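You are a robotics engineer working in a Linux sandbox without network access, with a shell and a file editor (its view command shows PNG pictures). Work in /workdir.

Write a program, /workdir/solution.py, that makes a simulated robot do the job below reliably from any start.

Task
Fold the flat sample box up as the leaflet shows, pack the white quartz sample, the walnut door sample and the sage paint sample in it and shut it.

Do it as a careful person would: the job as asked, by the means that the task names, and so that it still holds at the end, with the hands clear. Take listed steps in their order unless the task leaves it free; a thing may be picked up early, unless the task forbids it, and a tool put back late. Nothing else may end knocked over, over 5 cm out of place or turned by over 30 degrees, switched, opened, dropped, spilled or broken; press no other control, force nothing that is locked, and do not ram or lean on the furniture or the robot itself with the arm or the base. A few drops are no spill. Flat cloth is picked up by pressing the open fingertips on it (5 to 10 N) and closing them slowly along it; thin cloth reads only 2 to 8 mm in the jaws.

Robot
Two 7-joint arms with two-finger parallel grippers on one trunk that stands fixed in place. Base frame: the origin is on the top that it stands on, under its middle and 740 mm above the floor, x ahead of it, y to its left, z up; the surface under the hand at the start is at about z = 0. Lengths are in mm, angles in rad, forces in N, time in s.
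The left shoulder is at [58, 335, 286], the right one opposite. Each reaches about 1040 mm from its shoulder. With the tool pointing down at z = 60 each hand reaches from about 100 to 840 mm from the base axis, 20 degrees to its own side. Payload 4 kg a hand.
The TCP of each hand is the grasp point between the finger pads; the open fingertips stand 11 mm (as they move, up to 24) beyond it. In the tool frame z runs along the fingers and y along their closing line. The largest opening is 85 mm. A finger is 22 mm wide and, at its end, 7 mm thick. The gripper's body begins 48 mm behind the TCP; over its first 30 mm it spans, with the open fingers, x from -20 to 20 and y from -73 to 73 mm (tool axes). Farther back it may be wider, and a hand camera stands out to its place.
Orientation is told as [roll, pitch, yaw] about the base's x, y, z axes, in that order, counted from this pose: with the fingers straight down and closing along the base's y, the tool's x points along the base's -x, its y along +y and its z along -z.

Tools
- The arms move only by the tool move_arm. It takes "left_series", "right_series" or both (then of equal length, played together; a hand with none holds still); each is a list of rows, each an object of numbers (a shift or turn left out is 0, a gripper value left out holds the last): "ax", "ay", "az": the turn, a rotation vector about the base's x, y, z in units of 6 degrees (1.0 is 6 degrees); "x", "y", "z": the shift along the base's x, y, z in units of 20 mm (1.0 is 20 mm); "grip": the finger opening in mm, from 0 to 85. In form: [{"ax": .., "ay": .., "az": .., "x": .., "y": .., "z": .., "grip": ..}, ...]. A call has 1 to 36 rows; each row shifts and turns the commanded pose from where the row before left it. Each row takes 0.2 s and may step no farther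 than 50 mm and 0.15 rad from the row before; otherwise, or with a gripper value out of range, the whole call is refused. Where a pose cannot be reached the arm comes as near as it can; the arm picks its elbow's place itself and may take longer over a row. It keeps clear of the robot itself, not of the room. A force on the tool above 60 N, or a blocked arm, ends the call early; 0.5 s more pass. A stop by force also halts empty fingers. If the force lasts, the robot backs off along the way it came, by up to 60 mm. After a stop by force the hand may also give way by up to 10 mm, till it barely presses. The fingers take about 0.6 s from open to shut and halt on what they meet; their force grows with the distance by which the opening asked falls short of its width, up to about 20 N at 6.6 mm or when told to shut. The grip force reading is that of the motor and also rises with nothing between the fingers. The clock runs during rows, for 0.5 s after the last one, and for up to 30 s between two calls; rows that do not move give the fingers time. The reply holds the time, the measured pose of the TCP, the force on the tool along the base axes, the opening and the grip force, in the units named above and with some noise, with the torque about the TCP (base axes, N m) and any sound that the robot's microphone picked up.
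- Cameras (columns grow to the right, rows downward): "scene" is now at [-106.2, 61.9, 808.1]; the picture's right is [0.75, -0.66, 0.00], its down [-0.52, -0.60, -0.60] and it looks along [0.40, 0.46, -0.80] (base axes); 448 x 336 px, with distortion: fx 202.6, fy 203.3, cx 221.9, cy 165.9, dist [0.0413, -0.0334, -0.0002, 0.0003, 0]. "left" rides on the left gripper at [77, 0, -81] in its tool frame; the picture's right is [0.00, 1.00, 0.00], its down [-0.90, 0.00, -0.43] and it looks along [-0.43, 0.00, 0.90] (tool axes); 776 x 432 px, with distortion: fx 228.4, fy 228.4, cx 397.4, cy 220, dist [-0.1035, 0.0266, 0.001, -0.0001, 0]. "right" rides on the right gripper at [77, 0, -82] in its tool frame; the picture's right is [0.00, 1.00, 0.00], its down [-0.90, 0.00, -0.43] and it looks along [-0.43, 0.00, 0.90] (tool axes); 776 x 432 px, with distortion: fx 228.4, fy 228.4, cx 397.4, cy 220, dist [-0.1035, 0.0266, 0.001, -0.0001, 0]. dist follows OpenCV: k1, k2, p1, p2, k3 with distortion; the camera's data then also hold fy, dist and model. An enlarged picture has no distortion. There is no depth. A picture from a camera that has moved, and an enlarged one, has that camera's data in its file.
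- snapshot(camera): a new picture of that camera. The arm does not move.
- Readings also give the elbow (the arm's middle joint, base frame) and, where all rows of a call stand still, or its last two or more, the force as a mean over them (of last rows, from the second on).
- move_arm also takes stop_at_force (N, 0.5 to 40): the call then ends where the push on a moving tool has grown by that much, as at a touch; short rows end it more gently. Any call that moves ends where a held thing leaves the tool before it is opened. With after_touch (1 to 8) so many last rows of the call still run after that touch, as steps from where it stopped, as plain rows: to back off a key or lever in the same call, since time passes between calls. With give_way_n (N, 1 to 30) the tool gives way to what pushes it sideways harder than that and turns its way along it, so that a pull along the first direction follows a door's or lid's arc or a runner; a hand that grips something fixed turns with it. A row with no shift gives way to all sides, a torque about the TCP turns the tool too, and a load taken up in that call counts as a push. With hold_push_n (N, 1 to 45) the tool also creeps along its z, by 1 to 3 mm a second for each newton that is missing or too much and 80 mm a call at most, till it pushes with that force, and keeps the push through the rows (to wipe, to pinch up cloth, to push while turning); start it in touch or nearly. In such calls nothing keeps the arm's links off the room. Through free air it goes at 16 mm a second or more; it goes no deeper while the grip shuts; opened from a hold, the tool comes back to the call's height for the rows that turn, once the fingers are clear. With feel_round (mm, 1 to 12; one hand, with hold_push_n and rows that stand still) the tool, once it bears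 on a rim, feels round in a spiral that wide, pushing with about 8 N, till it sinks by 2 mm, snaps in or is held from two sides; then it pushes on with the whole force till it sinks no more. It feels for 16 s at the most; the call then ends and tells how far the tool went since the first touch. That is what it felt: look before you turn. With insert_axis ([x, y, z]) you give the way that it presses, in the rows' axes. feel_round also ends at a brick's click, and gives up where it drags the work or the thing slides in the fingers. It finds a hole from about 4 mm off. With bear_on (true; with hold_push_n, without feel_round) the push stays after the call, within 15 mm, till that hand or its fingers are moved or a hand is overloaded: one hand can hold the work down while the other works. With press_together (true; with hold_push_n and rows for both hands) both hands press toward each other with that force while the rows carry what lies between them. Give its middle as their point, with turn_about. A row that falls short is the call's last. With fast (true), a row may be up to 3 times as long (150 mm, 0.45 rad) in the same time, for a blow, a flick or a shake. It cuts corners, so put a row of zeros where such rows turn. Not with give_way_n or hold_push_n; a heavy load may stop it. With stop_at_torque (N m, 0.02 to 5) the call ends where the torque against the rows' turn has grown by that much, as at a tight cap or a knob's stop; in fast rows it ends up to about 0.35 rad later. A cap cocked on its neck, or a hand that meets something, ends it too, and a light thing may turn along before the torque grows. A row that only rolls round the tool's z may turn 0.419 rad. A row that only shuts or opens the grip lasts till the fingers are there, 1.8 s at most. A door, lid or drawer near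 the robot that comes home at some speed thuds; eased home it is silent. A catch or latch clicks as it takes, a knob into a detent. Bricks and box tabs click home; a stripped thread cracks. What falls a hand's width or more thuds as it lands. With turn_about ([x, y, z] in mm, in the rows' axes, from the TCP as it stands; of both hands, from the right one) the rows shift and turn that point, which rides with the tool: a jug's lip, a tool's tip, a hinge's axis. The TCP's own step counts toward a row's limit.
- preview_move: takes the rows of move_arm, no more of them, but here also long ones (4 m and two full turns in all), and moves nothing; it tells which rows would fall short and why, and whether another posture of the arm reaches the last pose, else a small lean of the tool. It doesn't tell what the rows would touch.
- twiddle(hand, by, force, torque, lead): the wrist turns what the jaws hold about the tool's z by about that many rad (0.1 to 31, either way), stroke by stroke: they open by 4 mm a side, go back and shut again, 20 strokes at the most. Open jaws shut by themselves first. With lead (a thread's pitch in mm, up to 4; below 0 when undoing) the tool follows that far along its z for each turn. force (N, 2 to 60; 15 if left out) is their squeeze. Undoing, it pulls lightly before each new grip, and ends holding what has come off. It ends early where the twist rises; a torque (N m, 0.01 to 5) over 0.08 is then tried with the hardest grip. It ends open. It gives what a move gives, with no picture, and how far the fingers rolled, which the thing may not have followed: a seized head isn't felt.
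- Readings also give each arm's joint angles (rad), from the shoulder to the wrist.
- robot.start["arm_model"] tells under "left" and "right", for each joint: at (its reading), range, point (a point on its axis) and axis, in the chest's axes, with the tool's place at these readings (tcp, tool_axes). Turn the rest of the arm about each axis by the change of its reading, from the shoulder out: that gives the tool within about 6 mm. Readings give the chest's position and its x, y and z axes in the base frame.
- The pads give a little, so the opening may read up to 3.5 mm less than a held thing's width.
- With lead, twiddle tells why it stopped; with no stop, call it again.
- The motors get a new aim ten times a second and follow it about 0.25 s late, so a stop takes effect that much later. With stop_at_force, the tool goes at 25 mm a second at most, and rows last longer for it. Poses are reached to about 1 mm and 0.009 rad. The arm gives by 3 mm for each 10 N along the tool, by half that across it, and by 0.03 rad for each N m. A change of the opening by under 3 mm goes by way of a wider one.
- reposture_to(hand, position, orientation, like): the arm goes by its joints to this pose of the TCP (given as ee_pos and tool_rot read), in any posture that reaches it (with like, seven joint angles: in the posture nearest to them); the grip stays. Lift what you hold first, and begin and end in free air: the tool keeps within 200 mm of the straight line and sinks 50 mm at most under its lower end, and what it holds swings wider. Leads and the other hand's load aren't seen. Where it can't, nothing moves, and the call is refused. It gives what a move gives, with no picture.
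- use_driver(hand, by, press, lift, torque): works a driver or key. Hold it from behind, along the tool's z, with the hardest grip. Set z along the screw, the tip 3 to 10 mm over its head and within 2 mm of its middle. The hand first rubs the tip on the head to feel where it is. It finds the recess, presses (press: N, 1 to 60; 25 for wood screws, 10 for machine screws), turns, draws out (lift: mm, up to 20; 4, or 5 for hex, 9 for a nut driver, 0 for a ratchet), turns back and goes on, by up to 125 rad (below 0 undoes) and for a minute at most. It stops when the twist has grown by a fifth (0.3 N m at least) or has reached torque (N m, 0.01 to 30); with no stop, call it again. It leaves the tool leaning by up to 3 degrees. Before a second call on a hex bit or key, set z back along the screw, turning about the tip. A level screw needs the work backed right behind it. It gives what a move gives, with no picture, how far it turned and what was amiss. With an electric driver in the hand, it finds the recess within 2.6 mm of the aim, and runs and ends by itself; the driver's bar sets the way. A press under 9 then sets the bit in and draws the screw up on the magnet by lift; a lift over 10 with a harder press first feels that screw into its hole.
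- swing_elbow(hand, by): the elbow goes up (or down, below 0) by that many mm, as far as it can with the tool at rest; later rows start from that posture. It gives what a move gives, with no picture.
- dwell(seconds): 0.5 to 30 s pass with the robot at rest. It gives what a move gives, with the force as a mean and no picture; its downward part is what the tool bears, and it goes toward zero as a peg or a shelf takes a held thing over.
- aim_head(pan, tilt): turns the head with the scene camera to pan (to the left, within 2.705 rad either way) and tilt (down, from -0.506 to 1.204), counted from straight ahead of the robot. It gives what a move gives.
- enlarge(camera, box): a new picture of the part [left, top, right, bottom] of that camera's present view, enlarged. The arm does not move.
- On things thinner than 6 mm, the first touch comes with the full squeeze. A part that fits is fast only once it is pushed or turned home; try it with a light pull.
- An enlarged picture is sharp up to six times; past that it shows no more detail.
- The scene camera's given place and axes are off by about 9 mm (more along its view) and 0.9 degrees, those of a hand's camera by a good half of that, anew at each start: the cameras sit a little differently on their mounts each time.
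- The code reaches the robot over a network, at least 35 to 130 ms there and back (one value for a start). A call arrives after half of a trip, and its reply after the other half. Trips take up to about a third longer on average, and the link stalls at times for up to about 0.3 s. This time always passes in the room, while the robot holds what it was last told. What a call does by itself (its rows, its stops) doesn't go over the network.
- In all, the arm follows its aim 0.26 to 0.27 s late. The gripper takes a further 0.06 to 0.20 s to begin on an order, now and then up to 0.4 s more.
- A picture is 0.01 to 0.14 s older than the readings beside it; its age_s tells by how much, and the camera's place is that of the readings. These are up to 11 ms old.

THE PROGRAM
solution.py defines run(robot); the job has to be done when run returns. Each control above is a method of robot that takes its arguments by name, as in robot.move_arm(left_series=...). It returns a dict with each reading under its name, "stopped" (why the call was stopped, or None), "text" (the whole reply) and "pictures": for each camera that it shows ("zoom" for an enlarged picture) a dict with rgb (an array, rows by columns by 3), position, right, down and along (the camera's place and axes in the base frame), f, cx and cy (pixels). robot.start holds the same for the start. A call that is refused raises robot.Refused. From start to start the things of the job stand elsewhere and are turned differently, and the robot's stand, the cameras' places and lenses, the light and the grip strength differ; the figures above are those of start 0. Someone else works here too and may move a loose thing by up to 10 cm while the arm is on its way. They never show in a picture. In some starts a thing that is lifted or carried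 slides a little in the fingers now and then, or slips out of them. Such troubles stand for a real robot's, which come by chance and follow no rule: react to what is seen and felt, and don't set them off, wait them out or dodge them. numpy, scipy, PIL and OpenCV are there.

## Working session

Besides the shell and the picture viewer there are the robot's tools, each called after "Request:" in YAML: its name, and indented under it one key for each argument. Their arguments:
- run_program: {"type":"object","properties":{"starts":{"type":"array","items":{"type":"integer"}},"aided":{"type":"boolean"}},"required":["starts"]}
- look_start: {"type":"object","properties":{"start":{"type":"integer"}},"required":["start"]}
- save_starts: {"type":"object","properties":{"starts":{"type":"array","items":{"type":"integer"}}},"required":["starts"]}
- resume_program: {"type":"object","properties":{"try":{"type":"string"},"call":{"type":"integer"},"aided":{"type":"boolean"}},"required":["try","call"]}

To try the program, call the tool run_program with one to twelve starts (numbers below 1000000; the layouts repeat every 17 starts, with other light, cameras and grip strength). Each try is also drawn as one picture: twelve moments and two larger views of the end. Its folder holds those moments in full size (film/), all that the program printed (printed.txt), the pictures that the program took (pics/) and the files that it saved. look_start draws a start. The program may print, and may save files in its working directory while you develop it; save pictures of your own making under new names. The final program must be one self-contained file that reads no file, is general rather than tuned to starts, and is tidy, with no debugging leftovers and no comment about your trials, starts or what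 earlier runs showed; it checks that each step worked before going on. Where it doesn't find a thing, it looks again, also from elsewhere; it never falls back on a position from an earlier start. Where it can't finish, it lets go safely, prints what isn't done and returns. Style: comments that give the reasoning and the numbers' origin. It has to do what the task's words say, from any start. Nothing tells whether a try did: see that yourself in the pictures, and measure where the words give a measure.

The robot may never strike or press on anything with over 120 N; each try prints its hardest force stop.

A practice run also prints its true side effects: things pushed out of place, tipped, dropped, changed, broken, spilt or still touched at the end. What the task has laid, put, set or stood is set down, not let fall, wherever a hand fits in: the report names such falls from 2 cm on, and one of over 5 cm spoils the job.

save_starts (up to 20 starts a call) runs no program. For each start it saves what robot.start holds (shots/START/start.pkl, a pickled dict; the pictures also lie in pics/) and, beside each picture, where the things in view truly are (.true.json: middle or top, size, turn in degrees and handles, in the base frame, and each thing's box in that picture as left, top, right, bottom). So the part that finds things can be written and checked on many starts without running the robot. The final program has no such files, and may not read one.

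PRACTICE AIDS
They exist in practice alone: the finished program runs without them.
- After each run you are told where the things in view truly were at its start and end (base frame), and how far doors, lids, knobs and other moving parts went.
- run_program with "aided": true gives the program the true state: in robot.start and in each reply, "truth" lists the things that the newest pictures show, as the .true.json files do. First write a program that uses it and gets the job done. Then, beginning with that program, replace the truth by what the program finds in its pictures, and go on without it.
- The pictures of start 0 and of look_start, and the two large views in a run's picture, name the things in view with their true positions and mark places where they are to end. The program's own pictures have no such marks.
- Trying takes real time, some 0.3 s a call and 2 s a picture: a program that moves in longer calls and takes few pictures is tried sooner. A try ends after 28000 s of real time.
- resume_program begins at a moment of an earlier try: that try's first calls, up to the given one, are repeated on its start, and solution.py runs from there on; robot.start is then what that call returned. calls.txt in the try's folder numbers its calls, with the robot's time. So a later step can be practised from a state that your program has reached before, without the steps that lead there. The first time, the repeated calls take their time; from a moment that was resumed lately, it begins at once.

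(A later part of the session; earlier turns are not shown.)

```bash
cd /workdir; cat dev/src/70_job.py dev/aided.py dev/truthroom.py dev/run1.py dev/build.sh dev/log.sh dev/mock.py
```

```text
# --------------------------------------------------------------------------- the job

HOLD_FORCE = 43.0  # N; card has a friction of 0.4, so the table then holds 17 N
BRACE_FORCE = 8.0  # N that the holding hand adds by leaning against the push
EDGE_FORCE = 21.0  # N against a panel's edge: friction then lifts it, which takes 5 N
CREASE_FORCE = 34.0
GIVE = 0.6  # mm by which the fingertips give sideways for each newton
LIFT_ANGLE = np.radians(46)  # lifted this far, a panel stays up by 20 degrees


class Job:
    def __init__(self, robot):
        self.hands = Hands(robot)
        self.arms = self.hands.arms
        self.seen = Eyes(self.hands)
        self.rng = np.random.default_rng(0)
        self.holder = None  # the hand that bears on the box

    # ---- getting into place

    def box_solids(self):
        return raised_solids(self.seen.angles).moved(*placed(self.seen.place))

    def around(self, hand):
        """Everything that this arm has to pass, the other arm too."""
        other = OTHER[hand]
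        return (self.seen.room + self.seen.sample_solids() + self.box_solids()
                + arm_solids(self.arms[other], self.hands.joints(other), self.hands.grip[other]))

    def posture_for(self, hand, ways, index, swivel, around, place):
        """A posture from which the arm, left to itself, makes the stroke; and its spheres."""
        arm = self.arms[hand]
        P, R, opening = ways.path(index, place)
        starts = arm.postures(P[0], R[0], swivel)
        P, R, opening = densify(P, R, opening, 20.0, 0.1)
        paths, kept = arm.follow(starts, P, R)
        room = posture_room(arm, paths, opening, around, working=True).min(1)
        good = np.flatnonzero(kept & (room > MARGIN / 2) & (arm.joint_room(starts) > MARGIN))
        if not len(good):
            return None
        best = min(good, key=lambda i: np.abs(starts[i] - self.hands.joints(hand)).max())
        return starts[best], arm.spheres(paths[best], opening)

    def let_go(self):
        if self.holder:
            hand, self.holder = self.holder, None
            self.hands.aim[hand] = self.hands.pose(hand)
            at = self.hands.aim[hand][0]
            self.hands.must_move(hand, at + np.outer([6, 55], UP))
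            self.note("let go", hand)
            self.hands.must_move(hand, at + HOVER * UP)

    def rest_postures(self, hand):
        """Postures with the elbow high and the hand hanging, turned to all sides but the back."""
        signs, roll = self.arms[hand].signs, self.hands.joints(hand)[6]
        return np.array([np.r_[np.array([a, lift, 0, bend, 0, 2.9 - bend - lift]) * signs[:6],
                               np.clip(roll, -2.6, 2.6)]
                         for a in np.radians(range(-120, 121, 15))
                         for lift, bend in ((0.0, 1.5), (-0.35, 1.75))])

    def make_way(self, hand, swept):
        """Moves an idle arm out of the spheres that the other one is going to sweep."""
        arm, now = self.arms[hand], self.hands.joints(hand)
        rests = np.vstack([now, self.rest_postures(hand)])
        swept = swept.reshape(1, -1, 3)
        gaps = gap_between(arm.spheres(rests, self.hands.grip[hand]), RADII, swept,
                           np.tile(RADII, swept.shape[1] // len(RADII)))[:, 0]
        if gaps[0] > 2 * ARM_GAP:
            return
        room = posture_room(arm, rests, self.hands.grip[hand], self.around(hand))
        cost = np.abs(rests - now).max(1) - np.minimum(gaps, 200) / 200 - np.minimum(room, 60) / 60
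        for i in np.argsort(cost):
            if i and gaps[i] > 3 * ARM_GAP and room[i] > 2 * MARGIN:
                if self.hands.travel(hand, rests[i], self.around(hand), self.rng):
                    return
        raise Trouble(f"the {hand} arm finds no place to wait in")

    def go_to(self, hand, posture, opening):
        """Travels there; if the other arm is idle and bars the way, it steps aside first."""
        other, arm = OTHER[hand], self.arms[hand]
        if self.holder != other:
            self.make_way(other, arm.spheres(posture, opening))
        if self.hands.travel(hand, posture, self.around(hand), self.rng, opening):
            return
        if self.holder != other:
            self.make_way(other, arm.spheres(joint_line(self.hands.joints(hand), posture), opening))
            if self.hands.travel(hand, posture, self.around(hand), self.rng, opening):
                return
        raise Trouble(f"the {hand} arm finds no route")

    def with_present_hold(self, step, room):
        """A way to do the step while the holding hand stays where it is, or None."""
        if not self.holder or step.hold is None:
            return None
        hand, place = OTHER[self.holder], self.seen.place
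        R, t = placed(place)
        P, rot = self.hands.pose(self.holder)
        spot = R.T @ (P + TIP * rot[:, 2] - t)
        holding = self.arms[self.holder].spheres(self.hands.joints(self.holder), 0)
        spots = step.hold.P[:, -1] + TIP * step.hold.R[:, -1, :, 2]
        if (np.linalg.norm(spots - spot, axis=1).min() > 20
                or (step.swept.distance((holding - t) @ R) - RADII)[FINGER_SPHERES:].min() < 8):
            return None
        ways, swivels, scores, _ = step.work.rate(self.arms[hand], place, room,
                                                  step.raised.moved(R, t), MARGIN)
        for way, swivel in list(zip(ways, swivels))[:12]:
            found = self.posture_for(hand, step.work, way, swivel, room, place)
            if found and gap_between(found[1], RADII, holding[None], RADII).min() > ARM_GAP:
                return hand, way, found[0]
        return None

    def take_places(self, step):
        """Puts one hand on the box and the other at the start of its stroke; returns that hand
        and the choice of its way."""
        room = self.seen.room + self.seen.sample_solids()
        found = self.with_present_hold(step, room)
        if found:
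            hand, way, posture = found
            if self.hands.travel(hand, posture, self.around(hand), self.rng,
                                 step.work.opening[way, 0]):
                self.seen.look(hand)
                return hand, step.work.choices[way]
        self.let_go()
        place, postures = self.seen.place, {}

        def posture(hand, ways, way, swivel):
            key = hand, id(ways), way, swivel
            if key not in postures and len(postures) < 40:
                postures[key] = self.posture_for(hand, ways, way, swivel, room, place)
            return postures.get(key)

        for _, hand, way, swivel, hold, hold_swivel in step.pairs(self.arms, place, room):
            work = posture(hand, step.work, way, swivel)
            if not work:
                continue
            if hold is None:
                self.make_way(OTHER[hand], work[1])
                break
            press = posture(OTHER[hand], step.hold, hold, hold_swivel)
            if press and gap_between(work[1], RADII, press[1], RADII).min() > ARM_GAP / 2:
                self.go_to(OTHER[hand], press[0], 0)
                self.seen.look(OTHER[hand])
                self.press(OTHER[hand], step.hold, hold)
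                break
        else:
            raise Trouble("the arms cannot get at it")
        self.go_to(hand, work[0], step.work.opening[way, 0])
        self.seen.look(hand)
        return hand, step.work.choices[way]

    def press(self, hand, ways, way):
        P, R, _ = ways.path(way, self.seen.place)
        self.hands.must_move(hand, [P[0], P[1] + 10 * UP], R[0], step=30.0)
        self.hands.must_move(hand, P[1] + UP, step=5.0)
        self.holder = hand
        self.hands.wait(hand, 8, hold_push_n=HOLD_FORCE, bear_on=True, insert_axis=[0, 0, -1])
        if self.hands.force(hand)[2] < HOLD_FORCE / 2:
            raise Trouble("the holding hand does not bear on the box")

    def stroke(self, hand, poses, **options):
        """Moves through poses given in the box's frame."""
        P, R, opening = poses
        turned, shift = placed(self.seen.place)
        self.hands.must_move(hand, P @ turned.T + shift, turned @ R, opening, **options)

    # ---- folding

    def brace(self, way):
        """The holding hand leans this way, which adds its own friction to the table's."""
        hands, hand = self.hands, self.holder
        by = (hands.force(hand) * [1, 1, 0] + BRACE_FORCE * way) * GIVE
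        hands.move(hand, [hands.aim[hand][0] + by] * 6, hold_push_n=HOLD_FORCE, bear_on=True,
                   insert_axis=[0, 0, -1])

    def lift_edge(self, hand, edge, length, beyond):
        """Gets a panel that lies flat off the table, by friction on its edge; True if it rose.

        The fingertips find the table and then the edge, press toward the crease and rise. The
        arm bends by a centimetre under that push, so each move is set by the force that it feels.
        """
        hands = self.hands
        out = placed(self.seen.place)[0] @ edge.out
        self.stroke(hand, edge.poses([(length + beyond, HOVER), (length + beyond, 12)]), step=30.0)
        if not hands.shift(hand, -18 * UP, step=3.0, stop_at_force=3.0):
            raise Trouble("the fingertips did not find the table")
        hands.shift(hand, (11 - beyond) * out, step=9.0)
        if not hands.shift(hand, -30 * out, step=3.0, stop_at_force=6.0):
            return False
        self.note("edge", hand)
        start, by = hands.pose(hand)[0], -11 * out - 0.7 * UP
        for _ in range(14):
            aim = hands.aim[hand][0]
            hands.must_move(hand, [aim + by / 2] + [aim + by] * 3)
            self.note("lift", hand)
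            gone = hands.pose(hand)[0] - start
            height, popped = gone[2], gone[2] > 12 and -gone @ out > 0.4 * length
            angle = np.arcsin(np.clip(height / length, 0, 0.9))
            radial = np.cos(angle) * out + np.sin(angle) * UP
            push = hands.force(hand) @ radial
            if popped or height > 4 and (push < 2 or angle > LIFT_ANGLE):
                break
            # Pressing sideways also presses the fingertips on the table: the first rises undo that.
            weak = height < 4 and push < EDGE_FORCE - 5
            ahead = angle + (0 if weak else 4.5 if height < 4 else 9) / length
            by = (length * (np.cos(ahead) * out + np.sin(ahead) * UP - radial)
                  - np.clip(GIVE * (EDGE_FORCE - push), -6, 8) * radial)
        at, hands_force = hands.pose(hand)[0], np.linalg.norm(hands.force(hand))
        hands.must_move(hand, [at + 3 * radial, start + 16 * out + (height + 4) * UP], step=12.0)
        self.note("released", hand)
        return height > 4 and hands_force > 1.8

    def fold_flat_panel(self, name):
        hand, choice = self.take_places(make_step("crease", name, self.seen.angles))
        edge = EdgeStroke(name, *choice)
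        length = panel_length(name)
        points = push_points(length, DEEPEST[kind_of(name)])
        self.brace(placed(self.seen.place)[0] @ edge.out)
        if not any(self.lift_edge(hand, edge, length, 18) for _ in range(4)):
            raise Trouble("its edge slips off the fingertips")
        self.stroke(hand, edge.poses([(points[0][0], 12), points[0]]), step=15.0)
        self.stroke(hand, edge.poses(points), step=7.0)
        self.note("deepest", hand)
        self.hands.wait(hand, 17, hold_push_n=CREASE_FORCE, insert_axis=[0, 0, -1])
        self.note("creased", hand)
        x, z = points[-1]
        self.stroke(hand, edge.poses([(x + 12, z + 30), (x + 30, HOVER + 30)]), step=20.0)
        self.note("done", hand)

    def fold_ear(self, name):
        hand, choice = self.take_places(make_step("ear", name, self.seen.angles))
        angles = self.seen.angles
        sweep = np.linspace(angles.get(name, 0) - 22, DEEPEST["ear"], 14)
        P, R, opening = ear_path(name, angles, sweep, *choice)
        self.stroke(hand, (P[:2], R[:2], opening[:2]), step=20.0)
        self.stroke(hand, (P[2:-1], R[2:-1], opening[2:-1]), step=12.0)
        self.note("deepest", hand)
        P, R, opening = ear_path(name, angles, [120, 85], *choice)
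        self.stroke(hand, (P[1:], R[1:], opening[1:]), step=20.0)
        self.note("done", hand)

    def do(self, kind, name):
        {"crease": self.fold_flat_panel, "ear": self.fold_ear, "stand": self.stand_side,
         "raise": self.raise_front, "roll": self.roll_front, "seat": self.seat_roll}[kind](name)

    def in_room(self, poses):
        turned, shift = placed(self.seen.place)
        return poses[0] @ turned.T + shift, turned @ poses[1], poses[2]

    def stand_side(self, name):
        hand, choice = self.take_places(make_step("stand", name, self.seen.angles))
        P, R, opening = self.in_room(stand_path(*choice))
        self.hands.must_move(hand, P[:2], R[:2], 0, step=25.0)
        self.hands.must_move(hand, P[2], step=8.0)
        self.note("pushed", hand)
        self.hands.must_move(hand, P[3:], step=20.0)
        self.note("done", hand)

    def raise_front(self, name):
        hands = self.hands
        hand, choice = self.take_places(make_step("raise", name, self.seen.angles))
        P, R, opening = self.in_room(jaw_poses(raise_lines(self.seen.angles), *choice))
        hands.work(hand, P[:2], R[:2], opening[:2], step=20.0)
        hands.work(hand, P[2:3], R[2:3], opening[2:3])
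        self.note("pinched", hand)
        hands.work(hand, P[3:-2], R[3:-2], opening[3:-2], step=6.0)
        hands.wait(hand, 8)
        self.note("raised", hand)
        hands.work(hand, P[-2:], R[-2:], opening[-2:], step=10.0)
        self.note("done", hand)

    def roll_front(self, name):
        hands = self.hands
        hand, choice = self.take_places(make_step("roll", name, self.seen.angles))
        P, R, opening = self.in_room(jaw_poses(roll_lines(self.seen.angles), *choice))
        hands.work(hand, P[:2], R[:2], opening[:2], step=20.0)
        for k in range(2, len(P) - 1):
            hands.work(hand, P[k:k + 1], R[k:k + 1], opening[k:k + 1], step=8.0, angle=0.07)
            self.note(f"roll {k}", hand)
        hands.set_grip(hand, 0)
        self.note("squeezed", hand)
        hands.work(hand, [P[-2] - 14 * UP], R[-1:], [0], step=2.0)
        self.note("dragged", hand)
        hands.wait(hand, 12)
        self.note("held", hand)
        hands.set_grip(hand, 24)
        hands.work(hand, P[-1:], R[-1:], opening[-1:], step=20.0)
        self.note("done", hand)

    def seat_roll(self, name):
        hands = self.hands
        hand, choice = self.take_places(make_step("seat", name, self.seen.angles))
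        P, R, opening = self.in_room(seat_path(*choice))
        hands.work(hand, P[:2], R[:2], opening[:2], step=20.0)
        hands.work(hand, P[2:5], R[2:5], opening[2:5], step=8.0)
        self.note("upright", hand)
        for k in range(9):
            hands.work(hand, [hands.aim[hand][0] - 3.5 * UP], R[:1], opening[:1], step=2.0)
            self.note(f"press {k}", hand)
            if hands.force(hand)[2] > 42:
                break
        hands.wait(hand, 12)
        self.note("held", hand)
        hands.work(hand, P[-1:], R[-1:], opening[-1:], step=8.0)
        self.note("done", hand)

# ---- dev only
import time
np.set_printoptions(suppress=True, precision=1, linewidth=200)
LOG = open('log.txt', 'w')
def log(*a):
    print(*a, file=LOG); LOG.flush()
I = lambda v: ','.join(f'{int(round(x))}' for x in v)
SHORT = lambda n: ''.join(w[0] for w in n.replace('lid flap','f l a p').split()) if ' ' in n else n
TRUTH = {}
def take_truth(r):
    for t in r.get('truth') or []: TRUTH[t['name'].replace('flat sample box ', '')] = t
def true_place():
    b = TRUTH['flat sample box']; return np.array([*b['centre'][:2], b['yaw']-90.])
def true_angles():
    return {n: t['now'] for n, t in TRUTH.items() if 'now' in t}
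QUIET = set(); LAST = {}
def changed():
    now = {SHORT(n) if n != 'lid' else n: f'{a:.0f}' for n, a in sorted(true_angles().items())}
    now['box'] = f"{true_place()}t{TRUTH['flat sample box']['tilt']}"
    out = ' '.join(f'{n}={a}' for n, a in now.items() if LAST.get(n, '0') != a and (a != '-0' or n in LAST and LAST[n] not in ('0', '-0'))); LAST.update(now); return out
def note(self, tag, hand, picture=False):
    if tag in QUIET: return
    h = self.hands
    if picture and PICS: take_truth(h.robot.snapshot(camera=OTHER[hand]))
    take_truth(h.reply); R, t = placed(self.seen.place); P, rot = h.pose(hand)
    extra = [l[:110] for l in h.reply['text'].split('\n') if 'allow a turn' not in l and not any(l.startswith(k) for k in ('time_s','left_','right_','chest','head','hardest','stops')) and 'as much as was asked' not in l]
    b = TRUTH.get('flat sample box')
    log(f"{h.reply['time_s']:5.0f} {tag} {hand[0]} tip={I(R.T@(P+tip_reach(h.width(hand))*rot[:,2]-t))} e={I(R.T@(P-h.aim[hand][0]))} F={I(R.T@h.force(hand))} w={h.width(hand):.0f} oF={I(R.T@h.force(OTHER[hand]))} {extra or ''}",
        changed())
Job.note = note
PICS = True
class TrueEyes:
    def __init__(s, hands):
        s.hands = hands
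        if START is not None: take_truth({'truth': KNOWN[START % 17]})
        take_truth(hands.robot.start)
        if 'sample box leaflet' not in TRUTH: take_truth(hands.robot.snapshot(camera='scene'))
        s.room, s.wall_n, s.wall_d = truth_room(TRUTH); s.update()
    def update(s):
        take_truth(s.hands.reply); s.place = true_place(); s.angles = true_angles()
        s.samples = {n: np.array([*t['centre'][:2], t['yaw']]) for n, t in TRUTH.items() if n.endswith(' sample')}
    def look(s, hand):
        r = s.hands.robot.snapshot(camera=hand); take_truth(r); s.hands.reply = r if hand+'_ee_pos' in r else s.hands.reply; s.update()
    def sample_solids(s):
        return Solids(solid((x, y, 10), (50, 24, 10), turn(UP, a)) for x, y, a in s.samples.values())
def truth_room(T):
    lf = T['sample box leaflet']; yaw = lf['yaw']
    # table yaw: 45 or 0
    A = abs(wrap(yaw-45,180)) < 22
    n = np.array([.7071,-.7071,0]) if A else EX
    c = np.array([*lf['centre'][:2],0.]); Ry = turn(UP,yaw)
    if Ry[:,1]@n < 0: Ry = turn(UP,yaw+180)
    d = 395 if A else 575
    ax = np.column_stack([n,np.cross(UP,n),UP])
    items=[solid(n*(d+500),(500,3000,3000),ax)]
    tilt=np.degrees(np.arctan2(96,265))
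    for s in (-1,1):
        items.append(solid(c+Ry@[0,s*48,132],(210,0,141),Ry@turn(EX,s*tilt),3))
    return ROBOT_BODY+Solids(items), n, d
KNOWN = {3: [{'name': 'white quartz sample', 'centre': [264.0, 208.0, 10.0], 'yaw': -141.0}, {'name': 'walnut door sample', 'centre': [393.0, -60.0, 10.0], 'yaw': 54.0}, {'name': 'sage paint sample', 'centre': [452.0, 88.0, 10.0], 'yaw': -3.0}, {'name': 'sample box leaflet', 'centre': [462.0, -364.0, 133.0], 'yaw': -105.0}], 8: [{'name': 'white quartz sample', 'centre': [505.0, 603.0, 10.0], 'yaw': 46.0}, {'name': 'walnut door sample', 'centre': [703.0, 453.0, 10.0], 'yaw': 128.0}, {'name': 'sage paint sample', 'centre': [547.0, 380.0, 10.0], 'yaw': 72.0}, {'name': 'sample box leaflet', 'centre': [408.0, 44.0, 133.0], 'yaw': -141.0}], 5: [{'name': 'white quartz sample', 'centre': [369.0, 646.0, 10.0], 'yaw': -139.0}, {'name': 'walnut door sample', 'centre': [577.0, 280.0, 10.0], 'yaw': -64.0}, {'name': 'sage paint sample', 'centre': [720.0, 407.0, 10.0], 'yaw': -128.0}, {'name': 'sample box leaflet', 'centre': [399.0, 44.0, 133.0], 'yaw': -131.0}], 9: [{'name': 'white quartz sample', 'centre': [632.0, 616.0, 10.0], 'yaw': -45.0}, {'name': 'walnut door sample', 'centre': [423.0, 663.0, 10.0], 'yaw': 16.0}, {'name': 'sage paint sample', 'centre': [600.0, 354.0, 10.0], 'yaw': -135.0}, {'name': 'sample box leaflet', 'centre': [364.0, 30.0, 133.0], 'yaw': -142.0}], 2: [{'name': 'white quartz sample', 'centre': [613.0, 469.0, 10.0], 'yaw': 138.0}, {'name': 'walnut door sample', 'centre': [466.0, 532.0, 10.0], 'yaw': -146.0}, {'name': 'sage paint sample', 'centre': [548.0, 257.0, 10.0], 'yaw': 127.0}, {'name': 'sample box leaflet', 'centre': [348.0, -45.0, 133.0], 'yaw': -130.0}], 11: [{'name': 'white quartz sample', 'centre': [338.0, 626.0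, 10.0], 'yaw': 53.0}, {'name': 'walnut door sample', 'centre': [481.0, 609.0, 10.0], 'yaw': 148.0}, {'name': 'sage paint sample', 'centre': [537.0, 470.0, 10.0], 'yaw': 136.0}, {'name': 'sample box leaflet', 'centre': [423.0, 71.0, 133.0], 'yaw': -131.0}], 6: [{'name': 'white quartz sample', 'centre': [433.0, 568.0, 10.0], 'yaw': -107.0}, {'name': 'walnut door sample', 'centre': [545.0, 510.0, 10.0], 'yaw': -173.0}, {'name': 'sage paint sample', 'centre': [477.0, 319.0, 10.0], 'yaw': 21.0}, {'name': 'sample box leaflet', 'centre': [344.0, -49.0, 133.0], 'yaw': -137.0}], 14: [{'name': 'white quartz sample', 'centre': [511.0, 350.0, 10.0], 'yaw': -107.0}, {'name': 'walnut door sample', 'centre': [489.0, 573.0, 10.0], 'yaw': -133.0}, {'name': 'sage paint sample', 'centre': [655.0, 475.0, 10.0], 'yaw': 46.0}, {'name': 'sample box leaflet', 'centre': [518.0, 77.0, 133.0], 'yaw': -133.0}], 7: [{'name': 'white quartz sample', 'centre': [459.0, 538.0, 10.0], 'yaw': 54.0}, {'name': 'walnut door sample', 'centre': [350.0, 639.0, 10.0], 'yaw': -130.0}, {'name': 'sage paint sample', 'centre': [638.0, 297.0, 10.0], 'yaw': -149.0}, {'name': 'sample box leaflet', 'centre': [358.0, -58.0, 133.0], 'yaw': -142.0}], 0: [{'name': 'white quartz sample', 'centre': [404.0, 691.0, 10.0], 'yaw': 27.0}, {'name': 'walnut door sample', 'centre': [567.0, 629.0, 10.0], 'yaw': -105.0}, {'name': 'sage paint sample', 'centre': [572.0, 338.0, 10.0], 'yaw': -166.0}, {'name': 'sample box leaflet', 'centre': [433.0, 34.0, 133.0], 'yaw': -127.0}], 10: [{'name': 'white quartz sample', 'centre': [526.0, 492.0, 10.0], 'yaw': -91.0}, {'name': 'walnut door sample', 'centre': [542.0, 698.0, 10.0], 'yaw': 23.0}, {'name': 'sage paint sample', 'centre': [618.0, 324.0, 10.0], 'yaw': 104.0}, {'name': 'sample box leaflet',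 'centre': [449.0, 86.0, 133.0], 'yaw': -138.0}], 15: [{'name': 'white quartz sample', 'centre': [412.0, 641.0, 10.0], 'yaw': 42.0}, {'name': 'walnut door sample', 'centre': [487.0, 490.0, 10.0], 'yaw': -120.0}, {'name': 'sage paint sample', 'centre': [741.0, 433.0, 10.0], 'yaw': -112.0}, {'name': 'sample box leaflet', 'centre': [502.0, 163.0, 133.0], 'yaw': -131.0}], 12: [{'name': 'white quartz sample', 'centre': [450.0, 698.0, 10.0], 'yaw': 123.0}, {'name': 'walnut door sample', 'centre': [601.0, 343.0, 10.0], 'yaw': 78.0}, {'name': 'sage paint sample', 'centre': [590.0, 537.0, 10.0], 'yaw': -76.0}, {'name': 'sample box leaflet', 'centre': [374.0, -11.0, 133.0], 'yaw': -136.0}], 16: [{'name': 'white quartz sample', 'centre': [517.0, 691.0, 10.0], 'yaw': 177.0}, {'name': 'walnut door sample', 'centre': [585.0, 461.0, 10.0], 'yaw': -92.0}, {'name': 'sage paint sample', 'centre': [583.0, 306.0, 10.0], 'yaw': -66.0}, {'name': 'sample box leaflet', 'centre': [331.0, 9.0, 133.0], 'yaw': -131.0}], 4: [{'name': 'white quartz sample', 'centre': [366.0, 665.0, 10.0], 'yaw': 52.0}, {'name': 'walnut door sample', 'centre': [523.0, 580.0, 10.0], 'yaw': 104.0}, {'name': 'sage paint sample', 'centre': [668.0, 421.0, 10.0], 'yaw': 148.0}, {'name': 'sample box leaflet', 'centre': [493.0, 70.0, 133.0], 'yaw': -131.0}], 1: [{'name': 'white quartz sample', 'centre': [94.0, 168.0, 10.0], 'yaw': -63.0}, {'name': 'walnut door sample', 'centre': [3.0, 200.0, 10.0], 'yaw': 96.0}, {'name': 'sage paint sample', 'centre': [273.0, 34.0, 10.0], 'yaw': 117.0}, {'name': 'sample box leaflet', 'centre': [359.0, -283.0, 133.0], 'yaw': -92.0}]}
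START = None
Eyes = TrueEyes
QUIET = {"lift", "edge", "let go", "released", "deepest", "creased"}; PICS = False
def run(robot):
    job = Job(robot)
    for kind, name in TRAY_STEPS:
        log('==', kind, name)
        try:
            job.do(kind, name)
        except Trouble as t:
            log('TROUBLE', t); job.note('trouble', 'left'); job.note('trouble', 'right'); break
        job.seen.update()
    robot.snapshot(camera='right'); robot.snapshot(camera='left')
#!/bin/bash
# usage: build.sh [extra dev files...]
cd /workdir; cat dev/src/*.py "$@" > solution.py; python3 -m py_compile solution.py
#!/bin/bash
# usage: log.sh [width] [run number]
n=${2:-$(ls /workdir/runs | tail -1 | cut -d_ -f1)}
for d in /workdir/runs/${n}_*/; do echo "## $d"; cut -c1-${1:-220} $d/log.txt; tail -20 $d/printed.txt; done
"""Kinematic stand-in for the robot: catches code errors and planning dead ends offline."""
import pickle, json, sys, time, os
os.chdir('/workdir/tmp')
src = open('/workdir/solution.py').read()
G = {'__name__': 'solution'}; exec(compile(src, '/workdir/solution.py', 'exec'), G); globals().update({k: v for k, v in G.items() if k != '__name__'})
class Mock:
    class Refused(Exception): pass
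    def __init__(s, k):
        s.start = pickle.load(open(f'/workdir/shots/{k}/start.pkl', 'rb')); s.T = {}
        for c in ('scene', 'left', 'right'):
            for x in json.load(open(f'/workdir/shots/{k}/pics/000_{c}.true.json'))['things']: s.T[x['name']] = x
        s.start['truth'] = list(s.T.values()); s.start.setdefault('text', '')
        s.arms = {h: Arm(s.start, h) for h in HANDS}; s.q = {h: np.array(s.start[h+'_joint angles']) for h in HANDS}
        s.w = {h: 85. for h in HANDS}; s.F = {h: np.zeros(3) for h in HANDS}; s.t = 0; s.calls = 0
    def set(s, name, a):
        n = 'flat sample box '+name; s.T[n] = {**s.T.get(n, {'name': n}), 'now': a}
    def reply(s, stopped=None):
        s.calls += 1; r = {'stopped': stopped, 'text': stopped or '', 'time_s': s.t, 'truth': list(s.T.values()), 'pictures': {}}
        for h in HANDS:
            _, _, P, R = s.arms[h].forward(s.q[h])
            r.update({h+'_ee_pos': P, h+'_tool_rot': Rotation.from_matrix(R@TOOL_DOWN).as_euler('xyz'), h+'_joint angles': s.q[h], h+'_ft_force': s.F[h], h+'_grip_width': s.w[h]})
        return r
    def move_arm(s, left_series=None, right_series=None, **o):
        why = None
        for h, rows in (('left', left_series), ('right', right_series)):
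            if not rows: continue
            assert len(rows) <= 36
            _, _, P, R = s.arms[h].forward(s.q[h])
            for r in rows:
                d = 20*np.array([r.get(k, 0) for k in 'xyz']); v = np.radians(6)*np.array([r.get('a'+k, 0) for k in 'xyz'])
                assert np.linalg.norm(d) <= 50 and np.linalg.norm(v) <= 0.15 or o.get('fast'), (d, v)
                P = P+d; R = Rotation.from_rotvec(v).as_matrix()@R
                for _ in range(6): s.q[h], e = s.arms[h].step(s.q[h], P, R)
                if e > 0.004 or s.arms[h].joint_room(s.q[h]) < 0: why = 'out of reach (mock)'
                if 'grip' in r: assert 0 <= r['grip'] <= 85; s.w[h] = r['grip']
            s.F[h] = UP*o.get('hold_push_n', 0)
        s.t += 0.2*len(left_series or right_series)+0.6
        return s.reply(why or ('touch' if 'stop_at_force' in o and s.touch else None))
    touch = False
    def reposture_to(s, hand, position, orientation, like):
        s.t += 0.8+2.86*np.abs(np.array(like)-s.q[hand]).max(); s.q[hand] = np.array(like); return s.reply()
    def snapshot(s, camera): return s.reply()
    def dwell(s, seconds): s.t += seconds; return s.reply()
REST = {'side': 90, 'ear': 79, 'inner wall': 89, 'wing': 96, 'flap': 99}
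def after(m, kind, name):
    if kind in ('crease', 'ear'): m.set(name, REST[kind_of(name)])
    if kind == 'crease' and name.endswith('side'):
        for e in EARS:
            if PANELS[e][0] == name: m.set(e, -41)
    if name == 'inner wall': m.set('wall top', 11)
    if kind == 'raise': m.set(name, 27)
    if kind == 'roll': m.set(name, 50); m.set('wall top', 33)
    if kind == 'seat': [m.set(n, 90) for n in ROLL]
if __name__ == '__main__':
    for k in map(int, sys.argv[1:]):
        m = Mock(k); G['TRUTH'].clear(); G['LAST'].clear(); t0 = time.time(); out = []
        Job.lift_edge = lambda *a: True
        do = Job.do if not hasattr(Job, '_do') else Job._do; Job._do = do
        def patched(self, kind, name):
            try: do(self, kind, name)
            except Trouble as t: out.append(f'!!{kind} {name}: {t}'); raise
            after(m, kind, name); self.hands.reply = m.reply(); out.append(f"{kind[:2]}{(self.holder or '-')[0]}{m.t:.0f}")
        Job.do = patched
        G['run'](m); print(k, ' '.join(out), f'calls {m.calls} cpu {time.time()-t0:.0f}')
```

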